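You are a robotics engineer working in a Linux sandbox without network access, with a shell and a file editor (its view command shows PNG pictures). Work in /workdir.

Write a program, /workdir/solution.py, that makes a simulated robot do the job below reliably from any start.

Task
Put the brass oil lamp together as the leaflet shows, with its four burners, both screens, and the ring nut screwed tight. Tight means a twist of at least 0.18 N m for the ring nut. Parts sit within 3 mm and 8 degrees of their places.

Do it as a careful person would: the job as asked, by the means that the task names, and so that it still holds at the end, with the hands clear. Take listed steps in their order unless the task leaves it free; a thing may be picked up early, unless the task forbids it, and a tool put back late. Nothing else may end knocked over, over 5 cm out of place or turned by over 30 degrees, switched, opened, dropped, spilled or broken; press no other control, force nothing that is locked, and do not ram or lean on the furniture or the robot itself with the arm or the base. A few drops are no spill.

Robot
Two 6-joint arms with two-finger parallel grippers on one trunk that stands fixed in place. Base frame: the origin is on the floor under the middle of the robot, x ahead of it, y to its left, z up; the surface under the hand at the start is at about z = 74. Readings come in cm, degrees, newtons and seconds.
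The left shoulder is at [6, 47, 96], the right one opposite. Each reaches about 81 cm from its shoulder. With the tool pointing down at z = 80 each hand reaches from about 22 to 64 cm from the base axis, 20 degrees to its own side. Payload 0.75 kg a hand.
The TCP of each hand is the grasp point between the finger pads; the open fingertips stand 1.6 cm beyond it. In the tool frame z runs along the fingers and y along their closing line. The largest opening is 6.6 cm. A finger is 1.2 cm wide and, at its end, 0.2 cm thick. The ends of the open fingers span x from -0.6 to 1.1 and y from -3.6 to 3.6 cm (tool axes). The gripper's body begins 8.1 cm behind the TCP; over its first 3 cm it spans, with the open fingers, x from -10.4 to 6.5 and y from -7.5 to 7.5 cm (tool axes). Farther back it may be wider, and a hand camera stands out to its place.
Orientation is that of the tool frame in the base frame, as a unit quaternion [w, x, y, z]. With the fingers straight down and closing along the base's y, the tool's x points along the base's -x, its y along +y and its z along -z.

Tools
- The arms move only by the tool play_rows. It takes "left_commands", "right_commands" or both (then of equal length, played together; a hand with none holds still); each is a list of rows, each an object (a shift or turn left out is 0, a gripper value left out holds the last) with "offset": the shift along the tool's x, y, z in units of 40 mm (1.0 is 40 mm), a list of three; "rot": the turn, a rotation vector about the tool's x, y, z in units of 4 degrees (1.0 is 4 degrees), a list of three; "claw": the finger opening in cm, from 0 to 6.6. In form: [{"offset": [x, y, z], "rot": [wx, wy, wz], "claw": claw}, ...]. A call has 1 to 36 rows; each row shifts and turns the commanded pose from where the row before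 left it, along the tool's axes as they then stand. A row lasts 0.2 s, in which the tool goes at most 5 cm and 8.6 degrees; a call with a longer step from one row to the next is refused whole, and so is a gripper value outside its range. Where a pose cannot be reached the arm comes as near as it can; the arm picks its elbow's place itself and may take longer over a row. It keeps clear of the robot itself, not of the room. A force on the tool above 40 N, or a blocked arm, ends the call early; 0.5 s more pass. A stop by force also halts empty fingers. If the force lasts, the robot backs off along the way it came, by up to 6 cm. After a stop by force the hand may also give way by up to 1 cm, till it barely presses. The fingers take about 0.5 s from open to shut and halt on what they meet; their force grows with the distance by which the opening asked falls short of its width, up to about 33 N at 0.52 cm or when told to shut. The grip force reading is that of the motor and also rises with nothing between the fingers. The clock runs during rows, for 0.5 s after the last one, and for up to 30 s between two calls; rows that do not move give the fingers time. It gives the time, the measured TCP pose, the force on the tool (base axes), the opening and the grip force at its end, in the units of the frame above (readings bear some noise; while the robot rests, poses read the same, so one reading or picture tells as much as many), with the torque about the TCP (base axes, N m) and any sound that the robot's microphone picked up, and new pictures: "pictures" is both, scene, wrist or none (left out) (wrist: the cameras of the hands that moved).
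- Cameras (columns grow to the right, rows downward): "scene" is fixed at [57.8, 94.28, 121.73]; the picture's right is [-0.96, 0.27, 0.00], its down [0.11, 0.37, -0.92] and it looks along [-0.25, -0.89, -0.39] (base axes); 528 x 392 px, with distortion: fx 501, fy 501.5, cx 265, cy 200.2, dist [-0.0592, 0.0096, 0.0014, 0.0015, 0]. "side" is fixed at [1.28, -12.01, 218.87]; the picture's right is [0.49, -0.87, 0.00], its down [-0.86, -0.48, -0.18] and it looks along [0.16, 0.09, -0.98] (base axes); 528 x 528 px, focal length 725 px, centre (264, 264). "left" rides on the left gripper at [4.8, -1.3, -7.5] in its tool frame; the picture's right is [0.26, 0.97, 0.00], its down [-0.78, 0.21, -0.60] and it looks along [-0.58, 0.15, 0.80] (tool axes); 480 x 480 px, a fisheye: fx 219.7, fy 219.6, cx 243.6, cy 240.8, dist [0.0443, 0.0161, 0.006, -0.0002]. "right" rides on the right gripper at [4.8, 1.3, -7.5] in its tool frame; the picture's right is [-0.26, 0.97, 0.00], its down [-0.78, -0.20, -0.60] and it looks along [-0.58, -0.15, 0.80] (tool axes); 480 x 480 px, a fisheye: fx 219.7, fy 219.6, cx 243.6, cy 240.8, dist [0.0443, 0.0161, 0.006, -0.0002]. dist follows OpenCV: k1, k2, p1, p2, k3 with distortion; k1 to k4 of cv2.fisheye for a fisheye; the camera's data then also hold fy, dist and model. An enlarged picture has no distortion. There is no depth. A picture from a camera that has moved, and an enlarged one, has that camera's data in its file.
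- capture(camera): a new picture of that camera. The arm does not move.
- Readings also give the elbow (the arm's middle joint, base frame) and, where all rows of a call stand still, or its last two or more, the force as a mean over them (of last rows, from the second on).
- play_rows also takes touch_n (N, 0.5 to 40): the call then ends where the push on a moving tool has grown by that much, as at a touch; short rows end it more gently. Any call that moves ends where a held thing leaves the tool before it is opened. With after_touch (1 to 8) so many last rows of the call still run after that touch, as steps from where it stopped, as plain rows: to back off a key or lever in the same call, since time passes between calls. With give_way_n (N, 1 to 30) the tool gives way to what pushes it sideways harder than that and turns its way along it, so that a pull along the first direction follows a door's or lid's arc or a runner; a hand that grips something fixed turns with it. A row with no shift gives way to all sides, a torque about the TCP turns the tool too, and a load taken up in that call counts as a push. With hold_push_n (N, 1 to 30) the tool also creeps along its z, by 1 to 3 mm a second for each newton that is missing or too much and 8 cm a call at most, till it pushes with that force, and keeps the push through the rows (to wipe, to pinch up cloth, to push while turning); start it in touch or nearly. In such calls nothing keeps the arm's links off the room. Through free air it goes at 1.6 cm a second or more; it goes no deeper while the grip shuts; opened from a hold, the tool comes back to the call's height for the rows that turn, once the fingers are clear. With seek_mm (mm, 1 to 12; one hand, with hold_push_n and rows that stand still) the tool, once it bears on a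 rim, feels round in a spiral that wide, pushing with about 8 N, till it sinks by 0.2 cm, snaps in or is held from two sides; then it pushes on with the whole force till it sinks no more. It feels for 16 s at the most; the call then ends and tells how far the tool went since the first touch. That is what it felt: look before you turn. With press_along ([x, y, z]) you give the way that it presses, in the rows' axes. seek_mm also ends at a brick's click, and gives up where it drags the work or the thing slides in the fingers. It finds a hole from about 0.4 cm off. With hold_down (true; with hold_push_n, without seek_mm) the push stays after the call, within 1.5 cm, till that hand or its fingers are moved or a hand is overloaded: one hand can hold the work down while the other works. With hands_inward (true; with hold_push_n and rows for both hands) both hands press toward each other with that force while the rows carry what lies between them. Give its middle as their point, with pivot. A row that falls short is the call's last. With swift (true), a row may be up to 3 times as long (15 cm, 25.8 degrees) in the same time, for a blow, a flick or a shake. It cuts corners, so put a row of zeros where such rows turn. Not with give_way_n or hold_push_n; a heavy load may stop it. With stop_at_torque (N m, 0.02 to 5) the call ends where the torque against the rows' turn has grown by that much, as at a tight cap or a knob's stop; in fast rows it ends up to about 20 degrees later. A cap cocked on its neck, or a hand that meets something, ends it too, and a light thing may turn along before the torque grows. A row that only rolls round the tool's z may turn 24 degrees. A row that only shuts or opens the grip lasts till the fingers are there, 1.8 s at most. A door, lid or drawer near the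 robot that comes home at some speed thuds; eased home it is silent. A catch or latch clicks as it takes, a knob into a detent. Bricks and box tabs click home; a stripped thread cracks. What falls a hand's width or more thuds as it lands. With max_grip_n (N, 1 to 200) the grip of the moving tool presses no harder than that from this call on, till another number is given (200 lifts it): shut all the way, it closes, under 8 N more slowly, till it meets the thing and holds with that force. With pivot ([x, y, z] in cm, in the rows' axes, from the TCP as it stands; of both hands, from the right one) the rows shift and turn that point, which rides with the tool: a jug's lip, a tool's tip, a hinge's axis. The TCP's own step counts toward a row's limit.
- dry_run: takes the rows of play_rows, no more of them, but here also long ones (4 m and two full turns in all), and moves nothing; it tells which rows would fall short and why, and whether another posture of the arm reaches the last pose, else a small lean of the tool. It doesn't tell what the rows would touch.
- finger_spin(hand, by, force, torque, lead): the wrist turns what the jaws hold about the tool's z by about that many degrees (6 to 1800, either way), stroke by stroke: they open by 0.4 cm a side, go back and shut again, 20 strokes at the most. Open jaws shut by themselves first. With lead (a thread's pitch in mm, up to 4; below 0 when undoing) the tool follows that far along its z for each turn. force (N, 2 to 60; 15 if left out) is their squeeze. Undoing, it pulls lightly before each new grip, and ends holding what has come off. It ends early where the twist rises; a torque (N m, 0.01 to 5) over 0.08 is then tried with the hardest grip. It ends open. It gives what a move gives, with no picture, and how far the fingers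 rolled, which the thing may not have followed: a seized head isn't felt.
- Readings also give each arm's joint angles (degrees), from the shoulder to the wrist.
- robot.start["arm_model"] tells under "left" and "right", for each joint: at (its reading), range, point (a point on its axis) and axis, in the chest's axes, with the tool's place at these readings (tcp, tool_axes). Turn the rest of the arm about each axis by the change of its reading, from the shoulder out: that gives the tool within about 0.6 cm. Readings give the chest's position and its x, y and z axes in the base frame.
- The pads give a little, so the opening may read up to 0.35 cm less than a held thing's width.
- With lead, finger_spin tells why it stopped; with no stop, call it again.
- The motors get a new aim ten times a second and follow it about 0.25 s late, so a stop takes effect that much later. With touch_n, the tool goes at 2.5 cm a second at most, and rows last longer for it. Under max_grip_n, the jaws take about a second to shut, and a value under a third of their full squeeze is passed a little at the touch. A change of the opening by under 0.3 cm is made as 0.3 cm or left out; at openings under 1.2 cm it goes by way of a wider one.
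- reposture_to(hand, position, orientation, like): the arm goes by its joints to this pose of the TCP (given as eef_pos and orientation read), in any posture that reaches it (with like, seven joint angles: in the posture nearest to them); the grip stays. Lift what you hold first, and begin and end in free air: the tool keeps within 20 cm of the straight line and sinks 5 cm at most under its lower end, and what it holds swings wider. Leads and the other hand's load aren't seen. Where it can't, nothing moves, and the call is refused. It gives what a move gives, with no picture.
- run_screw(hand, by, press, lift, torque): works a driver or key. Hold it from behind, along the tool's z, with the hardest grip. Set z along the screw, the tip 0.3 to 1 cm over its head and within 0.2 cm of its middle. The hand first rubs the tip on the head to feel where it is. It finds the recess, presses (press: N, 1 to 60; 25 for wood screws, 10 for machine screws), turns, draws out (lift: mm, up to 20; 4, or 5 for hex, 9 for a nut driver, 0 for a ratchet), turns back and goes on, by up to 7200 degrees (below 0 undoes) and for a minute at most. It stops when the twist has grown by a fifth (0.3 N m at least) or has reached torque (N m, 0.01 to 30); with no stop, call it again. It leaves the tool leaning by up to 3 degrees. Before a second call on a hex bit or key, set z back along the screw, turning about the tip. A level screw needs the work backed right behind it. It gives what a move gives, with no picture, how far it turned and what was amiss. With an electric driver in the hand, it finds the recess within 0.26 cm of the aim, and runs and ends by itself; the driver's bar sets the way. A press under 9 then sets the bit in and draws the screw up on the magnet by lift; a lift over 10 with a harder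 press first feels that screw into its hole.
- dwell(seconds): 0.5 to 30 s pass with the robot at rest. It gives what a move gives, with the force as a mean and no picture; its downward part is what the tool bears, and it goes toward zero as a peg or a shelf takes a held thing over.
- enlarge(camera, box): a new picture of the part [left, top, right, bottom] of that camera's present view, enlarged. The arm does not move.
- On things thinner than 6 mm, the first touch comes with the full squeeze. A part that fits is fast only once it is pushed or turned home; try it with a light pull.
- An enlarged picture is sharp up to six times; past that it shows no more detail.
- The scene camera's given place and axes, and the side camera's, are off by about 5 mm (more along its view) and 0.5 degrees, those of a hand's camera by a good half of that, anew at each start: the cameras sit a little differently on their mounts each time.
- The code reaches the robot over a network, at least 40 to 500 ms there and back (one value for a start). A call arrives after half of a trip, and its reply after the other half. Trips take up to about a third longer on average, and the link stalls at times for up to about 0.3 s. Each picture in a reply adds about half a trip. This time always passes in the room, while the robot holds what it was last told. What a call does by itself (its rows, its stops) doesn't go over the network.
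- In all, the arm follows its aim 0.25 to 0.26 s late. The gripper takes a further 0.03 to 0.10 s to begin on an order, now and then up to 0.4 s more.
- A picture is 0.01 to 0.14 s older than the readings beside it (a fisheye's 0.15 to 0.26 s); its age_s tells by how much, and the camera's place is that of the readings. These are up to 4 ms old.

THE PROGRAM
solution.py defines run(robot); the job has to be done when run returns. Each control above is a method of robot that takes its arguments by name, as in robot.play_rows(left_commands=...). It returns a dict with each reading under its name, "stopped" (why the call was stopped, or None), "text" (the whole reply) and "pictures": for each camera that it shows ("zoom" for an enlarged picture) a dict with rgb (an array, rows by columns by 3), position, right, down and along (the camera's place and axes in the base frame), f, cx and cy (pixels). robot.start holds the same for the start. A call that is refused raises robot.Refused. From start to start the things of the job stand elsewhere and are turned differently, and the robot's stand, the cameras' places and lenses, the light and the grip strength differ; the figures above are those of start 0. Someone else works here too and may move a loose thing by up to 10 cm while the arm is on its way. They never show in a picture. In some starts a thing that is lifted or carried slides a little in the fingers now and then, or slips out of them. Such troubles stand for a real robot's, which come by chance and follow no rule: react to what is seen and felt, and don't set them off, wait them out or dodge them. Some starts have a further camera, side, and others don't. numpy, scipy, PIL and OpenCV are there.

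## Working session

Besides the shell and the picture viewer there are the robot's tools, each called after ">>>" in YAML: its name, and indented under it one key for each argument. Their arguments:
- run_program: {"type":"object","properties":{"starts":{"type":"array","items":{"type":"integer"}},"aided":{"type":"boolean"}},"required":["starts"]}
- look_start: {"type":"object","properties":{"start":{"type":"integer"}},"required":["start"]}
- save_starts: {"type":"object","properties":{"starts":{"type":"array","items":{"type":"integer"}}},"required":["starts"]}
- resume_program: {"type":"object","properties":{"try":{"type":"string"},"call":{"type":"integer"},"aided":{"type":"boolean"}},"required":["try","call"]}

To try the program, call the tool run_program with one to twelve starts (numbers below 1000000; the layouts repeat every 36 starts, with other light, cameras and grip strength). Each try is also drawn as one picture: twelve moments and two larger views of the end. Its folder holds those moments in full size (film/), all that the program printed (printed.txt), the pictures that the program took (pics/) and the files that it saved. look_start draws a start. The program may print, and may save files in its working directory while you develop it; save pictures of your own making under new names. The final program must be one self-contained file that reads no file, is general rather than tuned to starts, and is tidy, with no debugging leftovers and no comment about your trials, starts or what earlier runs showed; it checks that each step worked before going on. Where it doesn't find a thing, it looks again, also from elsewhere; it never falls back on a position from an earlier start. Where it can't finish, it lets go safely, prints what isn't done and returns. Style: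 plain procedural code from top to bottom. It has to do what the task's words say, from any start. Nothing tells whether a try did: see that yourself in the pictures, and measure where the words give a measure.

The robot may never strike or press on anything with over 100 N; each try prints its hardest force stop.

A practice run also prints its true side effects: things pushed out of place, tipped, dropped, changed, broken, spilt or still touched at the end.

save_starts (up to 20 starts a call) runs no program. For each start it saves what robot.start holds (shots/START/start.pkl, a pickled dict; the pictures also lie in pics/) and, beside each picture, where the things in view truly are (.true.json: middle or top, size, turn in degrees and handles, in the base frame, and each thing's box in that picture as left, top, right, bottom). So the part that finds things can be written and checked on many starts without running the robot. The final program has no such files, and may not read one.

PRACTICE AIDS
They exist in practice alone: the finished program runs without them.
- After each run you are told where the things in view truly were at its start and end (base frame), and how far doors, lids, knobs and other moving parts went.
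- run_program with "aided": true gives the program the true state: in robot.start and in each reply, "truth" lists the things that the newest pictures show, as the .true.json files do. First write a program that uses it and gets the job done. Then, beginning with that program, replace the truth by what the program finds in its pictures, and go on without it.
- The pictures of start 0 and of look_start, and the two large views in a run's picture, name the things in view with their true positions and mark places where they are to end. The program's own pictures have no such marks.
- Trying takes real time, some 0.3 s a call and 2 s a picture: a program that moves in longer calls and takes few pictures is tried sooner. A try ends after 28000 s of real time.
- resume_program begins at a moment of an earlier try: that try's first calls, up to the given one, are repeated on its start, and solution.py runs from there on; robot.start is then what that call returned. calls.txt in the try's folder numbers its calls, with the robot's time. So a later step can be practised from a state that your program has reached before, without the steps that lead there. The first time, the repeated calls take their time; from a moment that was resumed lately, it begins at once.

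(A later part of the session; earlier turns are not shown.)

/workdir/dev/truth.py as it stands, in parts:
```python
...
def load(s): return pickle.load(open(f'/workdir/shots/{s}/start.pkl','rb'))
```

View /workdir/dev/g.png

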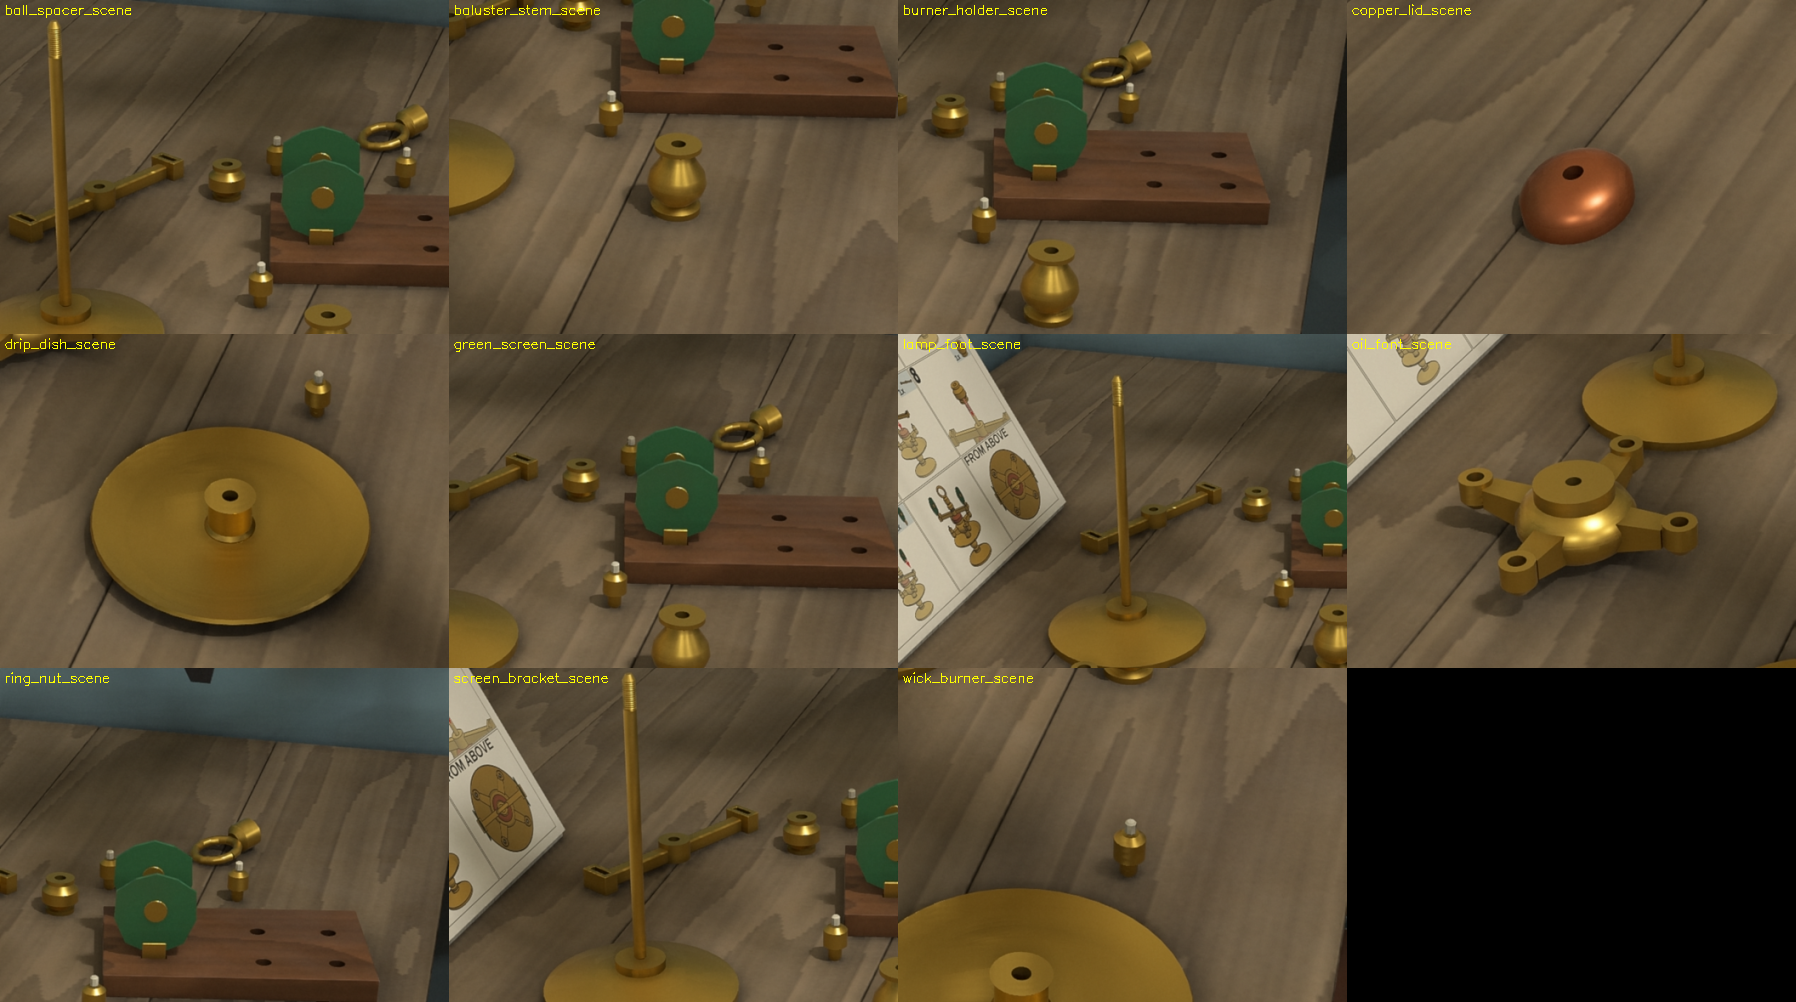

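View /workdir/dev/g2.png

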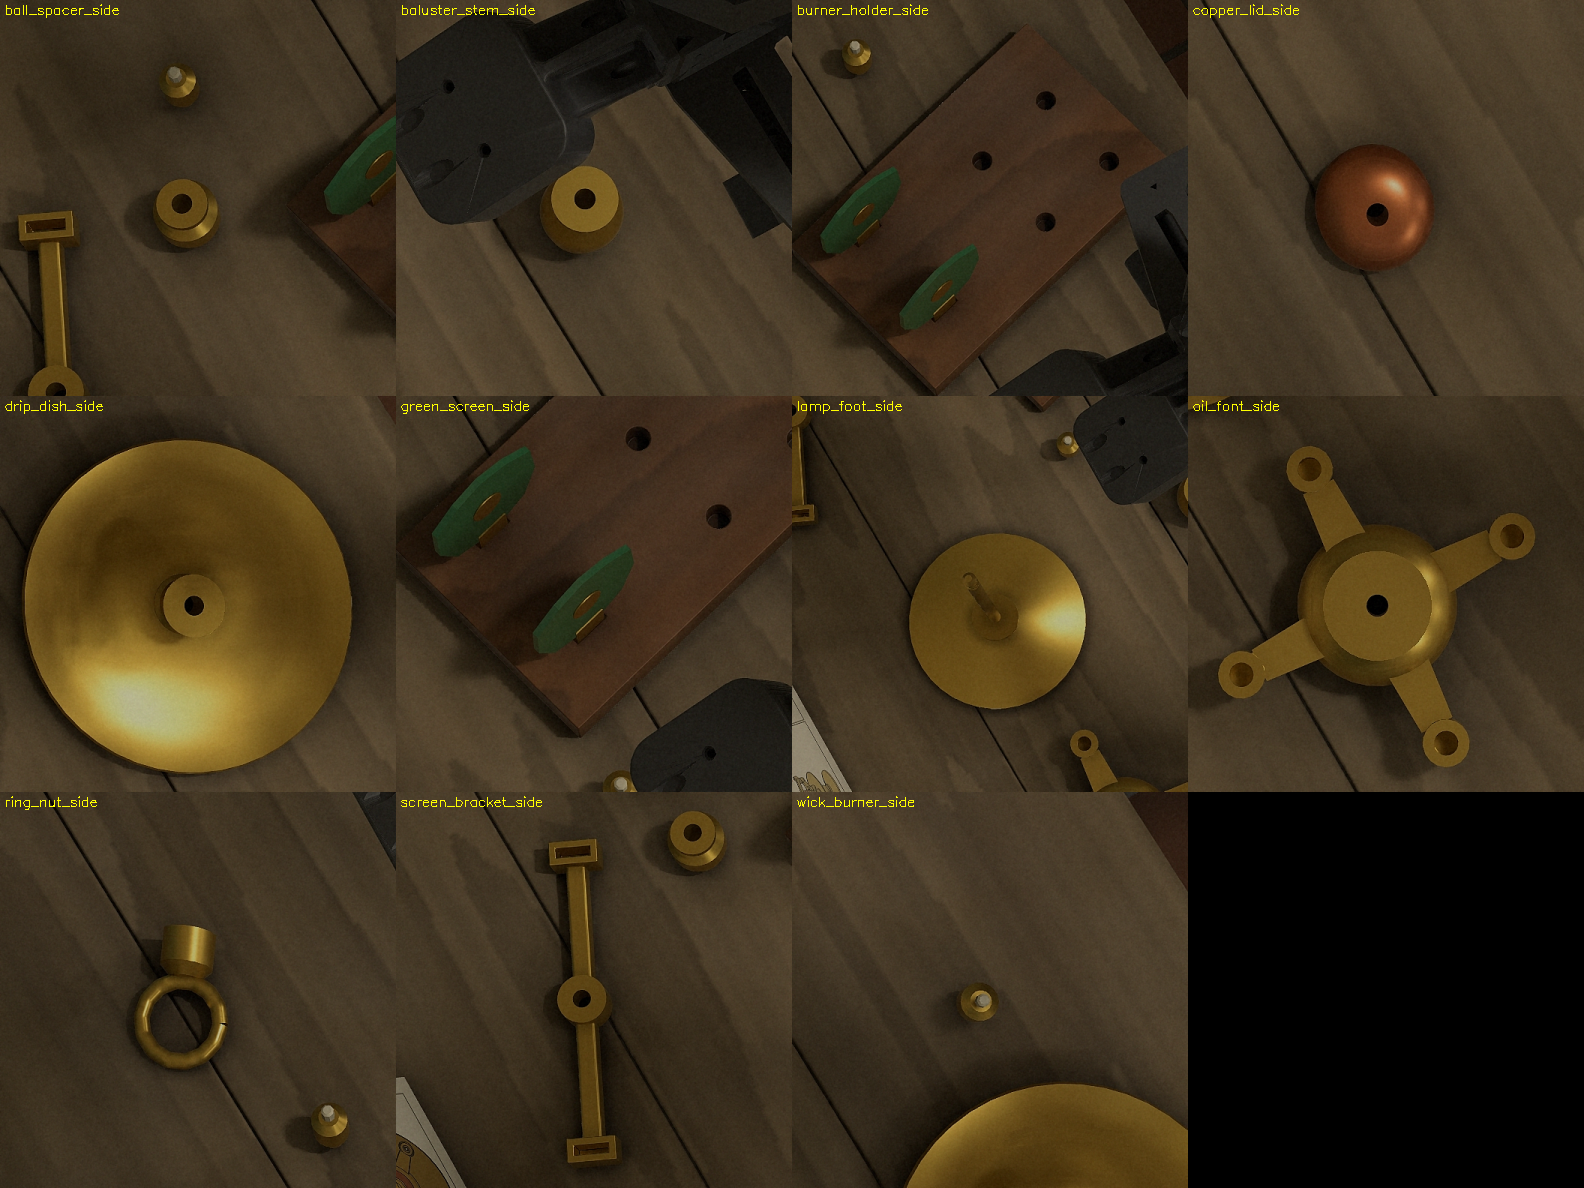

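```bash
cd /workdir; awk '{print $NF}' runs/005_start1/printed.txt | sed -n 2,23p | tr '\n' ' '; cat > dev/kin.py <<'E'
import numpy as np, cv2, pickle, time
from scipy.spatial.transform import Rotation
SH={'left':np.array([6.,47,96]),'right':np.array([6.,-47,96])}
SG={'left':-1,'right':1}
UP,FORE,HAND,BEND=30.594,30.0,19.97,np.radians(11.31)
def Rz(a): c,s=np.cos(a),np.sin(a); return np.array([[c,-s,0],[s,c,0],[0,0,1.]])
def Ry(a): c,s=np.cos(a),np.sin(a); return np.array([[c,0,s],[0,1.,0],[-s,0,c]])
def Rx(a): c,s=np.cos(a),np.sin(a); return np.array([[1.,0,0],[0,c,-s],[0,s,c]])
def rv(v): return Rotation.from_rotvec(v).as_matrix()
def vr(R): return Rotation.from_matrix(R).as_rotvec()
def T(R,p):
    M=np.eye(4); M[:3,:3]=R; M[:3,3]=p; return M
def inv(M): return T(M[:3,:3].T,-M[:3,:3].T@M[:3,3])
def fk(h,q):
    A=Rz(q[0]); e=SH[h]+A@Ry(q[1]+BEND)[:,2]*UP
    B=A@Ry(q[1]+q[2]); w=e+B[:,2]*FORE
    R=B@Rz(q[3])@Ry(q[4])@Rz(q[5])
    return T(R,w+R[:,2]*HAND)
def ik(h,M,near=None):
    w=M[:3,3]-M[:3,2]*HAND-SH[h]; d=np.linalg.norm(w)
    if d>UP+FORE-.05: return None
    q0=np.arctan2(w[1],w[0]); a=np.arctan2(np.hypot(w[0],w[1]),w[2])
    q1=a-np.arccos((UP*UP+d*d-FORE*FORE)/(2*UP*d))-BEND
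    q2=np.pi-np.arccos((UP*UP+FORE*FORE-d*d)/(2*UP*FORE))+BEND
    W=(Rz(q0)@Ry(q1+q2)).T@M[:3,:3]
    q4=np.arccos(np.clip(W[2,2],-1,1)); q3=np.arctan2(W[1,2],W[0,2]); q5=np.arctan2(W[2,1],-W[2,0])
    q=np.array([q0,q1,q2,q3,q4,q5])
    if near is not None:
        wr=lambda x:(x+np.pi)%(2*np.pi)-np.pi
        b=np.array([q0,q1,q2,wr(q3+np.pi),-q4,wr(q5+np.pi)])
        if np.abs(b-near).sum()<np.abs(q-near).sum(): q=b
    return q
def joints(r,h):
    a=np.radians(r[h+'_joint angles']); s=SG[h]
    return np.array([s*a[0],a[1],a[3],s*a[4],a[5],s*a[6]])
def pose(r,h):
    w,x,y,z=r[h+'_orientation']
    return T(Rotation.from_quat([x,y,z,w]).as_matrix(),r[h+'_eef_pos'])
def down(p,az=0,tilt=0,flip=False):
    R=Rz(np.radians(az))@Ry(np.pi-np.radians(tilt))
    return T(R@Rz(np.pi) if flip else R,p)
CMD={}; LOG=[]; LAST={}
def init(robot):
    LAST['r']=robot.start
    for h in SH: CMD[h]=pose(robot.start,h)
def strip(r): return {k:v for k,v in r.items() if k not in('pictures','text')}
def play(robot,h,poses,claw=None,**kw):
    r=None
    for i in range(0,len(poses),36):
        rows=[]
        for M in poses[i:i+36]:
            D=inv(CMD[h])@M
            row={'offset':(D[:3,3]/4).tolist(),'rot':(np.degrees(vr(D[:3,:3]))/4).tolist()}
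            if claw is not None: row['claw']=claw
            rows.append(row); CMD[h]=M
        r=robot.play_rows(**{h+'_commands':rows},**kw)
        LOG.append((h,CMD[h].copy(),strip(r))); LAST['r']=r
        if r['stopped']: print('STOP',r['stopped'])
    return r
def line(A,B,step=3.,ang=6.):
    w=vr(B[:3,:3]@A[:3,:3].T); d=B[:3,3]-A[:3,3]
    n=max(1,int(np.ceil(max(np.linalg.norm(d)/step,np.degrees(np.linalg.norm(w))/ang))))
    return [T(rv(w*i/n)@A[:3,:3],A[:3,3]+d*i/n) for i in range(1,n+1)]
def go(robot,h,M,claw=None,step=3.,ang=6.,**kw):
    return play(robot,h,line(CMD[h],M,step,ang)+[M],claw,**kw)
def goj(robot,h,M,claw=None):
    a=ik(h,CMD[h],joints(LAST['r'],h)); b=ik(h,M)
    n=int(max(np.abs(b-a).max()/np.radians(3.5),1))+1
    while True:
        P=[fk(h,a+(b-a)*i/n) for i in range(n+1)]
        if all(len(line(x,y,4.,8.))==1 for x,y in zip(P,P[1:])): break
        n+=2
    return play(robot,h,P[1:]+[M],claw)
def proj(p,X):
    d=np.atleast_2d(X)-p['position']; x,y,z=d@p['right'],d@p['down'],d@p['along']
    if p.get('model')=='fisheye':
        r=np.hypot(x,y)+1e-12; t=np.arctan2(r,z); k=p['dist']
        s=t*(1+k[0]*t**2+k[1]*t**4+k[2]*t**6+k[3]*t**8)/r; a,b=x*s,y*s
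    else:
        a,b=x/z,y/z
        if p.get('model')=='radial':
            k=p['dist']; r2=a*a+b*b; s=1+k[0]*r2+k[1]*r2*r2
            a,b=a*s+2*k[2]*a*b+k[3]*(r2+2*a*a),b*s+k[2]*(r2+2*b*b)+2*k[3]*a*b
    return np.c_[p['cx']+p['f']*a,p['cy']+p.get('fy',p['f'])*b]
E
python3 - <<'E'
import sys; sys.path.insert(0,'/workdir/dev')
from kin import *; from truth import *
for s in (0,1,5,9):
    d=load(s)
    for h in SH:
        q=joints(d,h); M=pose(d,h); F=fk(h,q); print(np.round(F[:3,3]-M[:3,3],2), np.round(np.degrees(vr(F[:3,:3].T@M[:3,:3])),2), np.round(np.degrees(ik(h,M)-q),2))
        m=d['arm_model'][h]; P=np.array(m['point']); print(np.linalg.norm(P[3]-P[1]),np.linalg.norm(P[5]-P[3]),np.linalg.norm(m['tcp']-P[5]))
        p=d['pictures'][h]; print(np.round(inv(M)@T(np.c_[p['right'],p['down'],p['along']],p['position']),3)[:3].tolist(),p['f'],p['cx'],p['cy'],p['dist'])
E
cat > dev/e1.py <<'E'
def run(robot):
    init(robot); t0=time.time()
    th={t['name']:np.array(t['centre']) for t in robot.start['truth']}
    def snap(cam,name):
        t=time.time(); r=robot.capture(camera=cam); p=r['pictures'][cam]; print(name,'cap',time.time()-t)
        cv2.imwrite(name+'.png',p['rgb'][...,::-1]); return p
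    def zoom(cam,u,hh,name):
        t=time.time(); r=robot.enlarge(camera=cam,box=[int(u[0]-hh),int(u[1]-hh),int(u[0]+hh),int(u[1]+hh)]); p=r['pictures']['zoom']
        print(name,u,hh,time.time()-t,{k:v for k,v in p.items() if k!='rgb'},p['rgb'].shape)
        cv2.imwrite(name+'.png',p['rgb'][...,::-1]); return p
    # grippers looking at each other
    goj(robot,'left',down([35,22,108],-90,50))
    goj(robot,'right',down([40,-8,106],0,0))
    p=snap('left','look_r'); print({k:v for k,v in p.items() if k!='rgb'})
    zoom('left',proj(p,[42,-8,113])[0],90,'look_r_z')
    zoom('left',proj(p,[40,-8,107])[0],40,'look_r_z2')
    go(robot,'right',CMD['right'],claw=0.0); go(robot,'right',CMD['right'])
    zoom('left',proj(p,[40,-8,107])[0],40,'look_r_z3')
    p2=snap('right','closed_r'); zoom('right',proj(p2,pose(LAST['r'],'right')[:3,3])[0],60,'closed_r_z')
    go(robot,'right',down([40,-8,106],-90,0),claw=3.)
    zoom('left',proj(p,[42,-8,113])[0],90,'look_r_z4')
    zoom('left',proj(p,[40,-8,107])[0],40,'look_r_z5')
    go(robot,'right',down([40,-8,106],90,0))
    zoom('left',proj(p,[42,-8,113])[0],90,'look_r_z6')
    # joint steps
    for h in ('left',):
        goj(robot,h,down([40,15,100],-40,30))
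        q=ik(h,CMD[h])
        for j in range(6):
            for st in [1.5,.2,.1,-.2,-.2,-.2,-.2,-.2,-.2,-1.5,1.3]:
                q[j]+=np.radians(st); r=play(robot,h,[fk(h,q)]*2)
                print(j,st,np.round(np.degrees(ik(h,pose(r,h))-q),2),r[h+'_wrist_force'],r[h+'_torque'])
    pickle.dump(LOG,open('log.pkl','wb')); print('wall',t0,time.time())
E
cat dev/kin.py dev/e1.py > solution.py
```

```text
0.5134434700012207 0.5880353450775146 0.4947793483734131 0.5914809703826904 0.4396700859069824 0.5641791820526123 0.45454955101013184 0.5780017375946045 0.4331324100494385 0.5587687492370605 0.42281627655029297 0.4714081287384033 0.4717369079589844 0.4848628044128418 0.43352198600769043 0.5271816253662109 0.4412050247192383 0.5553238391876221 0.4456305503845215 0.4777495861053467 0.4411587715148926 0.4980800151824951 [-0.01 -0.05 -0.04] [ 0.02 -0.09 -0.1 ] [ 0.02 -0.13  0.12  0.06 -0.07 -0.09]
30.592028373417804 29.995613012572356 19.972083016050178
[[0.256, -0.776, -0.576, 4.869], [0.967, 0.206, 0.152, -1.221], [0.001, -0.596, 0.803, -7.406]] 219.7 243.6 240.8 [ 0.0443  0.0161  0.006  -0.0002]
[ 0.03  0.   -0.  ] [-0.01 -0.15  0.1 ] [ 0.08 -0.11  0.15 -0.11 -0.14  0.18]
30.582205610452622 30.002978185506855 19.971234313381835
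[[-0.255, -0.778, -0.574, 4.74], [0.967, -0.203, -0.154, 1.29], [0.003, -0.595, 0.804, -7.452]] 219.7 243.6 240.8 [ 0.0443  0.0161  0.006  -0.0002]
[ 0.   -0.05 -0.02] [ 0.07 -0.02  0.01] [ 0.04 -0.14  0.18 -0.02 -0.11  0.05]
30.582879197354853 30.005162889076274 19.9721355893655
[[0.258, -0.776, -0.576, 4.787], [0.966, 0.207, 0.155, -1.335], [-0.001, -0.596, 0.803, -7.416]] 219.7 243.6 240.8 [ 0.0443  0.0161  0.006  -0.0002]
[0.02 0.05 0.02] [ 0.07 -0.07  0.  ] [ 0.03 -0.09  0.16 -0.09 -0.05  0.03]
30.58994279170852 30.000738324247955 19.97191528121427
[[-0.256, -0.776, -0.576, 4.837], [0.967, -0.205, -0.153, 1.245], [0.001, -0.596, 0.803, -7.454]] 219.7 243.6 240.8 [ 0.0443  0.0161  0.006  -0.0002]
[ 0.05 -0.02 -0.03] [ 0.09 -0.09 -0.  ] [-0.05 -0.18  0.2   0.02 -0.15 -0.05]
30.58582841774929 30.002084927551284 19.971301910491462
[[0.255, -0.776, -0.576, 4.735], [0.967, 0.204, 0.153, -1.28], [-0.001, -0.596, 0.803, -7.462]] 219.7 243.6 240.8 [ 0.0443  0.0161  0.006  -0.0002]
[ 0.01 -0.01 -0.03] [-0.11 -0.09 -0.02] [ 0.02 -0.1   0.08  0.   -0.12  0.  ]
30.58189497071756 29.999474995406167 19.971424586143073
[[-0.257, -0.776, -0.576, 4.832], [0.966, -0.206, -0.153, 1.235], [-0.0, -0.596, 0.803, -7.484]] 219.7 243.6 240.8 [ 0.0443  0.0161  0.006  -0.0002]
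[ 0.01 -0.02 -0.03] [-0.08 -0.08  0.01] [-0.04 -0.06  0.05  0.11  0.03 -0.  ]
30.584863903571648 30.003164833063863 19.98297525395055
[[0.257, -0.775, -0.577, 4.897], [0.966, 0.206, 0.154, -1.221], [-0.0, -0.597, 0.802, -7.431]] 219.7 243.6 240.8 [ 0.0443  0.0161  0.006  -0.0002]
[ 0.04  0.03 -0.02] [ 0.09 -0.09 -0.04] [ 0.06 -0.12  0.12 -0.12 -0.03  0.05]
30.583454677325125 29.992642431103004 19.971627374853558
[[-0.255, -0.776, -0.576, 4.772], [0.967, -0.206, -0.151, 1.325], [-0.002, -0.596, 0.803, -7.431]] 219.7 243.6 240.8 [ 0.0443  0.0161  0.006  -0.0002]
```

>>> run_program:
  starts: [1,3,5]
  aided: true

```text
start 1: the program ran to its end; ended at 103 s after 83 calls; force stops 0; side effects: none; picture: runs/006_start1/film.png
truly, at the start (base frame, cm): lamp foot middle [52.6, 7.1, 84.5], turned -7.0 degrees; baluster stem middle [35.8, 7.2, 76.2], turned -141.0 degrees; drip dish middle [34.1, 37.7, 75.2], turned 84.0 degrees; oil font middle [52.3, 24.0, 76.1], turned 41.0 degrees; wick burner middle [31.7, 26.5, 75.6], turned -160.0 degrees; wick burner middle [36.1, -23.0, 75.6], turned -147.0 degrees; wick burner middle [46.2, -22.5, 75.6], turned -129.0 degrees; wick burner middle [42.0, -0.9, 75.6], turned 38.0 degrees; copper lid middle [55.2, 47.1, 74.9], turned -86.0 degrees; screen bracket middle [57.6, -13.3, 74.7], turned -116.0 degrees; ball spacer middle [48.8, -17.4, 75.4], turned 151.0 degrees; green screen middle [39.5, -8.0, 78.2], turned -76.0 degrees; green screen middle [40.9, -13.8, 78.2], turned -76.0 degrees; ring nut middle [38.7, -31.7, 74.9], turned 142.0 degrees; burner holder middle [34.6, -12.0, 74.8], turned -76.0 degrees
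truly, at the end (base frame, cm): lamp foot middle [52.6, 7.1, 84.5], turned -7.0 degrees; baluster stem middle [35.8, 7.2, 76.2], turned -141.0 degrees; drip dish middle [34.1, 37.7, 75.2], turned 84.0 degrees; oil font middle [52.3, 24.0, 76.1], turned 41.0 degrees; wick burner middle [31.7, 26.5, 75.6], turned -160.0 degrees; wick burner middle [36.1, -23.0, 75.6], turned -147.0 degrees; wick burner middle [46.2, -22.5, 75.6], turned -129.0 degrees; wick burner middle [42.0, -0.9, 75.6], turned 38.0 degrees; copper lid middle [55.2, 47.1, 74.9], turned -86.0 degrees; screen bracket middle [57.6, -13.3, 74.7], turned -116.0 degrees; ball spacer middle [48.8, -17.4, 75.4], turned 151.0 degrees; green screen middle [39.5, -8.0, 78.2], turned -76.0 degrees; green screen middle [40.9, -13.8, 78.2], turned -76.0 degrees; ring nut middle [38.7, -31.7, 74.9], turned 142.0 degrees; burner holder middle [34.6, -12.0, 74.8], turned -76.0 degrees; leaflet middle [76.8, 6.3, 87.3], turned -90.0 degrees
0.37  0.2   0.34 -0.1  -0.54] [-0.3, 0.6, 0.4] [-0.18, -0.03, 0.0]
3 -0.2 [-0.04 -0.39  0.18 -0.07  0.11 -0.34] [-1.6, 1.0, -2.6] [-0.13, -0.22, 0.0]
3 -0.2 [-0.04 -0.39  0.17  0.13  0.12 -0.34] [-2.6, 1.5, -1.6] [-0.18, -0.23, 0.01]
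3 -0.2 [-0.04 -0.39  0.17  0.33  0.12 -0.34] [-0.2, 0.1, -0.3] [-0.08, -0.19, -0.02]
3 -0.2 [-0.03 -0.38  0.17 -0.23  0.08 -0.19] [0.3, -1.0, 0.4] [-0.03, 0.02, 0.03]
3 -0.2 [-0.01 -0.39  0.19 -0.1   0.05  0.01] [0.0, 0.9, 0.2] [-0.04, -0.03, 0.02]
3 -1.5 [-0.08 -0.33  0.11 -0.31  0.19  0.19] [-0.7, 0.5, -0.6] [0.07, -0.11, -0.01]
3 1.3 [-0.08 -0.39  0.21 -0.47  0.06 -0.01] [-2.9, 2.4, -3.0] [-0.2, -0.07, 0.0]
4 1.5 [-0.07 -0.39  0.21 -0.35 -0.06  0.07] [-3.3, 2.6, -1.8] [-0.13, -0.21, -0.02]
4 0.2 [-0.02 -0.4   0.22 -0.39 -0.27  0.15] [0.5, -0.9, 1.9] [0.0, 0.01, 0.0]
4 0.1 [-0.04 -0.33  0.13 -0.3  -0.19  0.09] [3.9, -2.7, 3.6] [0.11, 0.06, 0.01]
4 -0.2 [-0.04 -0.35  0.17 -0.3  -0.02  0.09] [0.3, 0.4, 0.3] [-0.04, -0.09, -0.04]
4 -0.2 [-0.05 -0.34  0.16 -0.29  0.19  0.07] [-2.5, 2.5, -1.5] [-0.08, -0.12, 0.0]
4 -0.2 [-0.06 -0.34  0.14  0.01 -0.02 -0.18] [-1.5, 0.7, -0.3] [-0.11, -0.09, -0.04]
4 -0.2 [-0.06 -0.31  0.06 -0.2   0.28 -0.06] [-0.2, 0.5, 0.8] [0.3, 0.2, 0.0]
4 -0.2 [-0.05 -0.3   0.04 -0.21  0.49 -0.05] [-0.6, -0.1, 0.7] [0.26, 0.17, -0.02]
4 -0.2 [-0.03 -0.34  0.14 -0.02  0.04 -0.11] [1.9, -0.3, 2.5] [0.17, 0.27, 0.02]
4 -1.5 [ 0.   -0.33  0.11 -0.37  0.26 -0.07] [-0.3, -1.7, 2.0] [0.28, 0.21, 0.04]
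4 1.3 [ 0.01 -0.31  0.08 -0.41  0.03  0.13] [-1.7, -0.2, -0.6] [-0.09, -0.19, -0.02]
5 1.5 [-0.01 -0.29  0.04 -0.2   0.1  -0.22] [-1.5, 1.7, -1.4] [-0.24, -0.12, 0.01]
5 0.2 [-0.01 -0.29  0.04 -0.2   0.1  -0.42] [-0.8, 1.2, -0.3] [-0.23, -0.09, 0.02]
5 0.1 [-0.07 -0.33  0.11  0.06  0.01 -0.73] [0.8, -0.3, -0.6] [-0.23, -0.08, 0.0]
5 -0.2 [-0.07 -0.32  0.13  0.06 -0.01 -0.53] [0.4, -0.1, -0.3] [-0.16, -0.09, 0.02]
5 -0.2 [-0.07 -0.34  0.17  0.06 -0.03 -0.33] [0.4, 0.7, -0.6] [-0.17, -0.06, 0.02]
5 -0.2 [ 0.01 -0.31  0.12 -0.26  0.02  0.28] [0.1, 0.7, 0.7] [-0.01, 0.03, 0.03]
5 -0.2 [-0.05 -0.34  0.16  0.21 -0.02 -0.48] [-0.8, 3.2, -0.8] [-0.12, -0.01, 0.01]
5 -0.2 [-0.06 -0.33  0.14  0.22 -0.01 -0.29] [-0.2, 1.9, 0.4] [-0.09, 0.02, 0.0]
5 -0.2 [-0.06 -0.33  0.14  0.22 -0.01 -0.09] [-0.7, 1.5, 0.0] [-0.12, 0.01, 0.02]
5 -1.5 [-0.04 -0.33  0.15 -0.12  0.    0.08] [-2.7, 2.1, -0.7] [-0.05, -0.17, -0.05]
5 1.3 [-0.04 -0.31  0.1  -0.22 -0.07 -0.28] [1.5, -2.6, 1.5] [0.24, 0.21, 0.03]
wall 1798376682.762243 1798376723.5565777

start 3: the program ran to its end; ended at 101 s after 83 calls; force stops 0; side effects: none; picture: runs/006_start3/film.png
truly, at the start (base frame, cm): lamp foot middle [51.1, 3.4, 84.5], turned 95.0 degrees; baluster stem middle [32.9, 10.8, 76.2], turned -15.0 degrees; drip dish middle [40.3, 28.8, 75.2], turned 91.0 degrees; oil font middle [57.5, 24.9, 76.1], turned -175.0 degrees; wick burner middle [39.6, -27.3, 75.6], turned -131.0 degrees; wick burner middle [37.0, -3.8, 75.6], turned 69.0 degrees; wick burner middle [39.3, 0.6, 75.6], turned 55.0 degrees; wick burner middle [62.2, 5.5, 75.6], turned 108.0 degrees; copper lid middle [65.0, 42.0, 74.9], turned -75.0 degrees; screen bracket middle [57.1, -17.1, 74.7], turned 95.0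 degrees; ball spacer middle [30.5, 1.4, 75.4], turned 170.0 degrees; green screen middle [48.7, -10.4, 78.2], turned -87.0 degrees; green screen middle [49.1, -16.3, 78.2], turned -87.0 degrees; ring nut middle [48.8, -25.8, 74.9], turned 89.0 degrees; burner holder middle [43.1, -13.4, 74.8], turned -87.0 degrees
truly, at the end (base frame, cm): lamp foot middle [51.1, 3.4, 84.5], turned 95.0 degrees; baluster stem middle [32.9, 10.8, 76.2], turned -15.0 degrees; drip dish middle [40.3, 28.8, 75.2], turned 91.0 degrees; oil font middle [57.5, 24.9, 76.1], turned -175.0 degrees; wick burner middle [39.6, -27.3, 75.6], turned -131.0 degrees; wick burner middle [37.0, -3.8, 75.6], turned 69.0 degrees; wick burner middle [39.3, 0.6, 75.6], turned 55.0 degrees; wick burner middle [62.2, 5.5, 75.6], turned 108.0 degrees; copper lid middle [65.0, 42.0, 74.9], turned -75.0 degrees; screen bracket middle [57.1, -17.1, 74.7], turned 95.0 degrees; ball spacer middle [30.5, 1.4, 75.4], turned 170.0 degrees; green screen middle [48.7, -10.4, 78.2], turned -87.0 degrees; green screen middle [49.1, -16.3, 78.2], turned -87.0 degrees; ring nut middle [48.8, -25.8, 74.9], turned 89.0 degrees; burner holder middle [43.1, -13.4, 74.8], turned -87.0 degrees; leaflet middle [80.4, 5.4, 87.3], turned -77.0 degrees
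 [-0.02 -0.39  0.03 -0.31 -0.03 -0.26] [1.1, 0.0, 1.4] [0.03, 0.07, 0.02]
3 -0.2 [-0.   -0.35 -0.03 -0.19  0.1  -0.2 ] [1.3, -0.1, 1.2] [-0.01, 0.07, -0.01]
3 -0.2 [-0.15 -0.32  0.01  0.12  0.04 -0.4 ] [1.6, 0.6, 1.6] [0.0, 0.1, 0.0]
3 -0.2 [-0.17 -0.37  0.08 -0.25 -0.05 -0.28] [-2.3, 1.8, -0.9] [-0.08, -0.17, -0.06]
3 -0.2 [-0.17 -0.37  0.08 -0.05 -0.05 -0.28] [-2.5, 1.7, 0.0] [-0.09, -0.18, -0.05]
3 -0.2 [-0.14 -0.31 -0.03  0.05  0.1  -0.19] [-1.5, 1.8, -1.1] [-0.05, -0.15, 0.0]
3 -1.5 [-0.09 -0.35  0.04 -0.37  0.22 -0.01] [-3.6, 3.5, -1.0] [0.0, -0.11, -0.01]
3 1.3 [-0.07 -0.35  0.04 -0.2   0.04 -0.15] [-0.2, 0.2, 1.7] [0.14, 0.19, 0.03]
4 1.5 [-0.14 -0.28 -0.06 -0.34  0.19 -0.1 ] [-4.8, 4.6, -1.8] [-0.11, -0.28, -0.04]
4 0.2 [-0.14 -0.28 -0.06 -0.34 -0.01 -0.1 ] [-1.3, 1.0, 0.5] [-0.02, -0.07, -0.01]
4 0.1 [-0.14 -0.28 -0.04 -0.34 -0.12 -0.1 ] [0.6, -2.0, 1.5] [-0.01, -0.05, 0.0]
4 -0.2 [-0.13 -0.28 -0.   -0.35  0.04 -0.09] [-1.6, 1.1, 1.1] [-0.01, -0.05, -0.01]
4 -0.2 [-0.11 -0.28 -0.   -0.36  0.23 -0.06] [-4.0, 2.6, -1.3] [-0.17, -0.25, -0.01]
4 -0.2 [-0.06 -0.32  0.04 -0.24  0.11  0.06] [-0.5, 0.1, 2.5] [0.18, 0.27, 0.0]
4 -0.2 [-0.06 -0.32  0.04 -0.24  0.31  0.06] [0.1, 0.6, 0.3] [0.08, 0.18, 0.04]
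4 -0.2 [-0.08 -0.31  0.01 -0.23  0.53  0.04] [-5.9, 6.3, -2.3] [-0.13, -0.06, 0.0]
4 -0.2 [-0.05 -0.28  0.01 -0.35 -0.01  0.19] [1.6, -1.7, 2.4] [0.19, 0.28, 0.0]
4 -1.5 [-0.08 -0.23 -0.05 -0.48  0.41  0.17] [-0.7, 0.4, 1.1] [0.21, 0.21, 0.03]
4 1.3 [-0.   -0.23  0.   -0.69 -0.46  0.45] [-0.5, -0.7, 0.5] [-0.13, -0.2, -0.03]
5 1.5 [-0.   -0.28  0.1  -0.55 -0.49 -0.12] [0.3, -0.6, 0.3] [-0.27, -0.11, 0.04]
5 0.2 [-0.07 -0.25  0.03 -0.31 -0.22 -0.43] [0.7, 0.7, 0.8] [-0.28, -0.13, -0.01]
5 0.1 [-0.08 -0.25  0.03 -0.37 -0.11 -0.09] [-2.6, 0.8, -1.1] [-0.17, -0.23, -0.03]
5 -0.2 [-0.08 -0.25  0.03 -0.37 -0.11  0.11] [-2.0, 2.1, -0.9] [-0.14, -0.2, 0.0]
5 -0.2 [-0.11 -0.23  0.02 -0.21 -0.08 -0.23] [0.8, -0.1, 2.6] [0.13, 0.22, -0.01]
5 -0.2 [-0.11 -0.23  0.03 -0.2  -0.1  -0.03] [0.6, -0.9, 1.3] [0.11, 0.23, 0.02]
5 -0.2 [-0.12 -0.23  0.06 -0.2  -0.12  0.15] [0.1, -0.5, 0.8] [0.11, 0.17, -0.04]
5 -0.2 [-0.11 -0.26  0.1  -0.18 -0.19 -0.13] [-0.4, -0.1, 0.8] [-0.05, 0.08, -0.01]
5 -0.2 [-0.05 -0.28  0.18 -0.21 -0.24  0.14] [-0.3, -0.2, 0.5] [-0.04, 0.05, 0.01]
5 -1.5 [-0.01 -0.2   0.02 -0.35  0.05  0.22] [2.3, -0.3, 1.3] [0.15, 0.16, 0.0]
5 1.3 [-0.01 -0.21  0.05 -0.41  0.1  -0.03] [-1.0, 0.9, 0.3] [0.02, -0.05, -0.01]
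wall 1798376682.3805566 1798376721.5689654

start 5: the program ran to its end; ended at 109 s after 83 calls; force stops 0; side effects: none; picture: runs/006_start5/film.png
truly, at the start (base frame, cm): lamp foot middle [47.2, 4.6, 84.5], turned 54.0 degrees; baluster stem middle [37.9, 17.3, 76.2], turned -149.0 degrees; drip dish middle [39.8, 42.3, 75.2], turned 105.0 degrees; oil font middle [59.5, 22.4, 76.1], turned -83.0 degrees; wick burner middle [49.7, -5.2, 74.8], turned -180.0 degrees; wick burner middle [31.2, -24.5, 75.6], turned 97.0 degrees; wick burner middle [35.4, -4.5, 75.6], turned -9.0 degrees; wick burner middle [54.6, -33.7, 75.6], turned -89.0 degrees; copper lid middle [61.4, 37.2, 74.9], turned -92.0 degrees; screen bracket middle [50.1, -26.1, 74.7], turned 163.0 degrees; ball spacer middle [30.3, -12.0, 75.4], turned 0.0 degrees; green screen middle [48.5, -11.5, 78.2], turned -90.0 degrees; green screen middle [48.5, -17.5, 78.2], turned -90.0 degrees; ring nut middle [32.9, 7.3, 74.9], turned 69.0 degrees; burner holder middle [42.8, -14.2, 74.8], turned -90.0 degrees
truly, at the end (base frame, cm): lamp foot middle [47.2, 4.6, 84.5], turned 54.0 degrees; baluster stem middle [37.9, 17.3, 76.2], turned -149.0 degrees; drip dish middle [39.8, 42.3, 75.2], turned 105.0 degrees; oil font middle [59.5, 22.4, 76.1], turned -83.0 degrees; wick burner middle [49.7, -5.2, 74.8], turned -180.0 degrees; wick burner middle [31.2, -24.5, 75.6], turned 97.0 degrees; wick burner middle [35.4, -4.5, 75.6], turned -9.0 degrees; wick burner middle [54.6, -33.7, 75.6], turned -89.0 degrees; copper lid middle [61.4, 37.2, 74.9], turned -92.0 degrees; screen bracket middle [50.1, -26.1, 74.7], turned 163.0 degrees; ball spacer middle [30.3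, -12.0, 75.4], turned 0.0 degrees; green screen middle [48.5, -11.5, 78.2], turned -90.0 degrees; green screen middle [48.5, -17.5, 78.2], turned -90.0 degrees; ring nut middle [32.9, 7.3, 74.9], turned 69.0 degrees; burner holder middle [42.8, -14.2, 74.8], turned -90.0 degrees; leaflet middle [80.2, 12.2, 87.3], turned -94.0 degrees
.06 -0.1  -0.16 -0.37  0.2   0.3 ] [0.1, 0.6, 1.2] [-0.05, 0.03, 0.01]
3 -0.2 [ 0.06 -0.1  -0.15 -0.17  0.18  0.29] [-0.1, 0.7, 0.5] [-0.06, 0.01, -0.04]
3 -0.2 [-0.04 -0.04 -0.17  0.29  0.19 -0.04] [-0.9, 2.2, 0.3] [-0.2, -0.07, -0.03]
3 -0.2 [-0.03 -0.06 -0.18  0.    0.3  -0.04] [1.8, -1.3, 0.8] [0.02, 0.06, 0.0]
3 -0.2 [-0.04 -0.07 -0.15  0.21  0.28 -0.06] [-0.4, 0.6, 0.4] [-0.07, 0.05, 0.01]
3 -0.2 [-0.05 -0.06 -0.1  -0.25 -0.03  0.17] [-1.5, -0.4, -0.7] [-0.15, -0.2, -0.02]
3 -1.5 [-0.07 -0.11  0.    0.46 -0.05 -0.18] [1.2, -1.7, 1.2] [0.01, -0.03, 0.0]
3 1.3 [-0.02 -0.05 -0.08 -0.31  0.07 -0.19] [-1.5, 2.0, -1.2] [-0.21, -0.17, 0.03]
4 1.5 [-0.03 -0.05 -0.07 -0.04  0.09 -0.42] [0.3, -0.7, -0.3] [-0.07, -0.13, -0.03]
4 0.2 [-0.04 -0.06 -0.04 -0.03 -0.13 -0.44] [2.9, -2.9, 1.3] [-0.03, -0.09, 0.05]
4 0.1 [-0.02 -0.05 -0.03 -0.11 -0.15 -0.37] [3.4, -2.6, 1.2] [-0.04, -0.08, 0.02]
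4 -0.2 [-0.03 -0.06 -0.   -0.11  0.02 -0.38] [1.9, -1.0, 0.7] [-0.01, -0.03, 0.03]
4 -0.2 [-0.03 -0.06 -0.   -0.11  0.22 -0.38] [-3.0, 2.9, -2.2] [-0.19, -0.24, -0.01]
4 -0.2 [-0.02 -0.05 -0.03 -0.11  0.45 -0.37] [-2.4, 3.0, -2.7] [-0.14, -0.2, -0.07]
4 -0.2 [-0.09 -0.02 -0.04  0.    0.04 -0.11] [-0.1, -0.2, -0.2] [-0.06, -0.07, 0.0]
4 -0.2 [-0.09 -0.03 -0.05  0.    0.26 -0.11] [-1.6, 2.5, -1.0] [-0.15, -0.14, -0.06]
4 -0.2 [-0.06 -0.04 -0.04 -0.34  0.21 -0.01] [1.0, 0.0, 1.3] [0.21, 0.16, 0.01]
4 -1.5 [-0.06 -0.06 -0.06 -0.15  0.37 -0.14] [1.8, -1.6, 2.4] [0.15, 0.26, 0.05]
4 1.3 [-0.1  -0.07  0.03 -0.   -0.06 -0.32] [-1.6, 1.0, -1.0] [-0.18, -0.21, -0.05]
5 1.5 [-0.02 -0.1   0.08 -0.16 -0.02 -0.53] [3.7, -3.0, 3.2] [0.09, 0.26, 0.03]
5 0.2 [-0.12 -0.06  0.01  0.11  0.1  -0.7 ] [1.6, -1.3, 1.8] [0.11, 0.2, 0.05]
5 0.1 [-0.12 -0.06  0.03  0.11  0.08 -0.8 ] [1.9, -0.5, 1.8] [0.07, 0.23, 0.05]
5 -0.2 [-0.14 -0.06  0.03  0.12  0.08 -0.63] [1.8, -0.8, 1.7] [0.12, 0.28, 0.02]
5 -0.2 [-0.14 -0.05  0.04  0.12  0.07 -0.43] [0.8, -0.8, 0.9] [0.09, 0.2, 0.06]
5 -0.2 [-0.14 -0.06  0.03  0.12  0.08 -0.23] [-2.1, 3.2, -2.5] [-0.13, -0.16, 0.01]
5 -0.2 [-0.15 -0.05 -0.    0.13  0.11 -0.05] [-2.1, 2.1, -2.5] [-0.11, -0.16, -0.01]
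5 -0.2 [-0.14 -0.07  0.06  0.1  -0.22 -0.2 ] [2.3, -2.3, 2.5] [0.05, 0.09, 0.0]
5 -0.2 [-0.17 -0.06  0.03  0.22 -0.15  0.02] [-0.7, 0.7, -1.5] [-0.17, -0.23, -0.03]
5 -1.5 [-0.11 -0.   -0.08 -0.29  0.09  0.36] [0.5, -0.1, -0.7] [0.03, -0.13, -0.02]
5 1.3 [-0.1  -0.06  0.04 -0.26 -0.09  0.17] [1.4, -2.8, 2.3] [0.25, 0.2, 0.01]
wall 1798376682.609881 1798376724.516995
```

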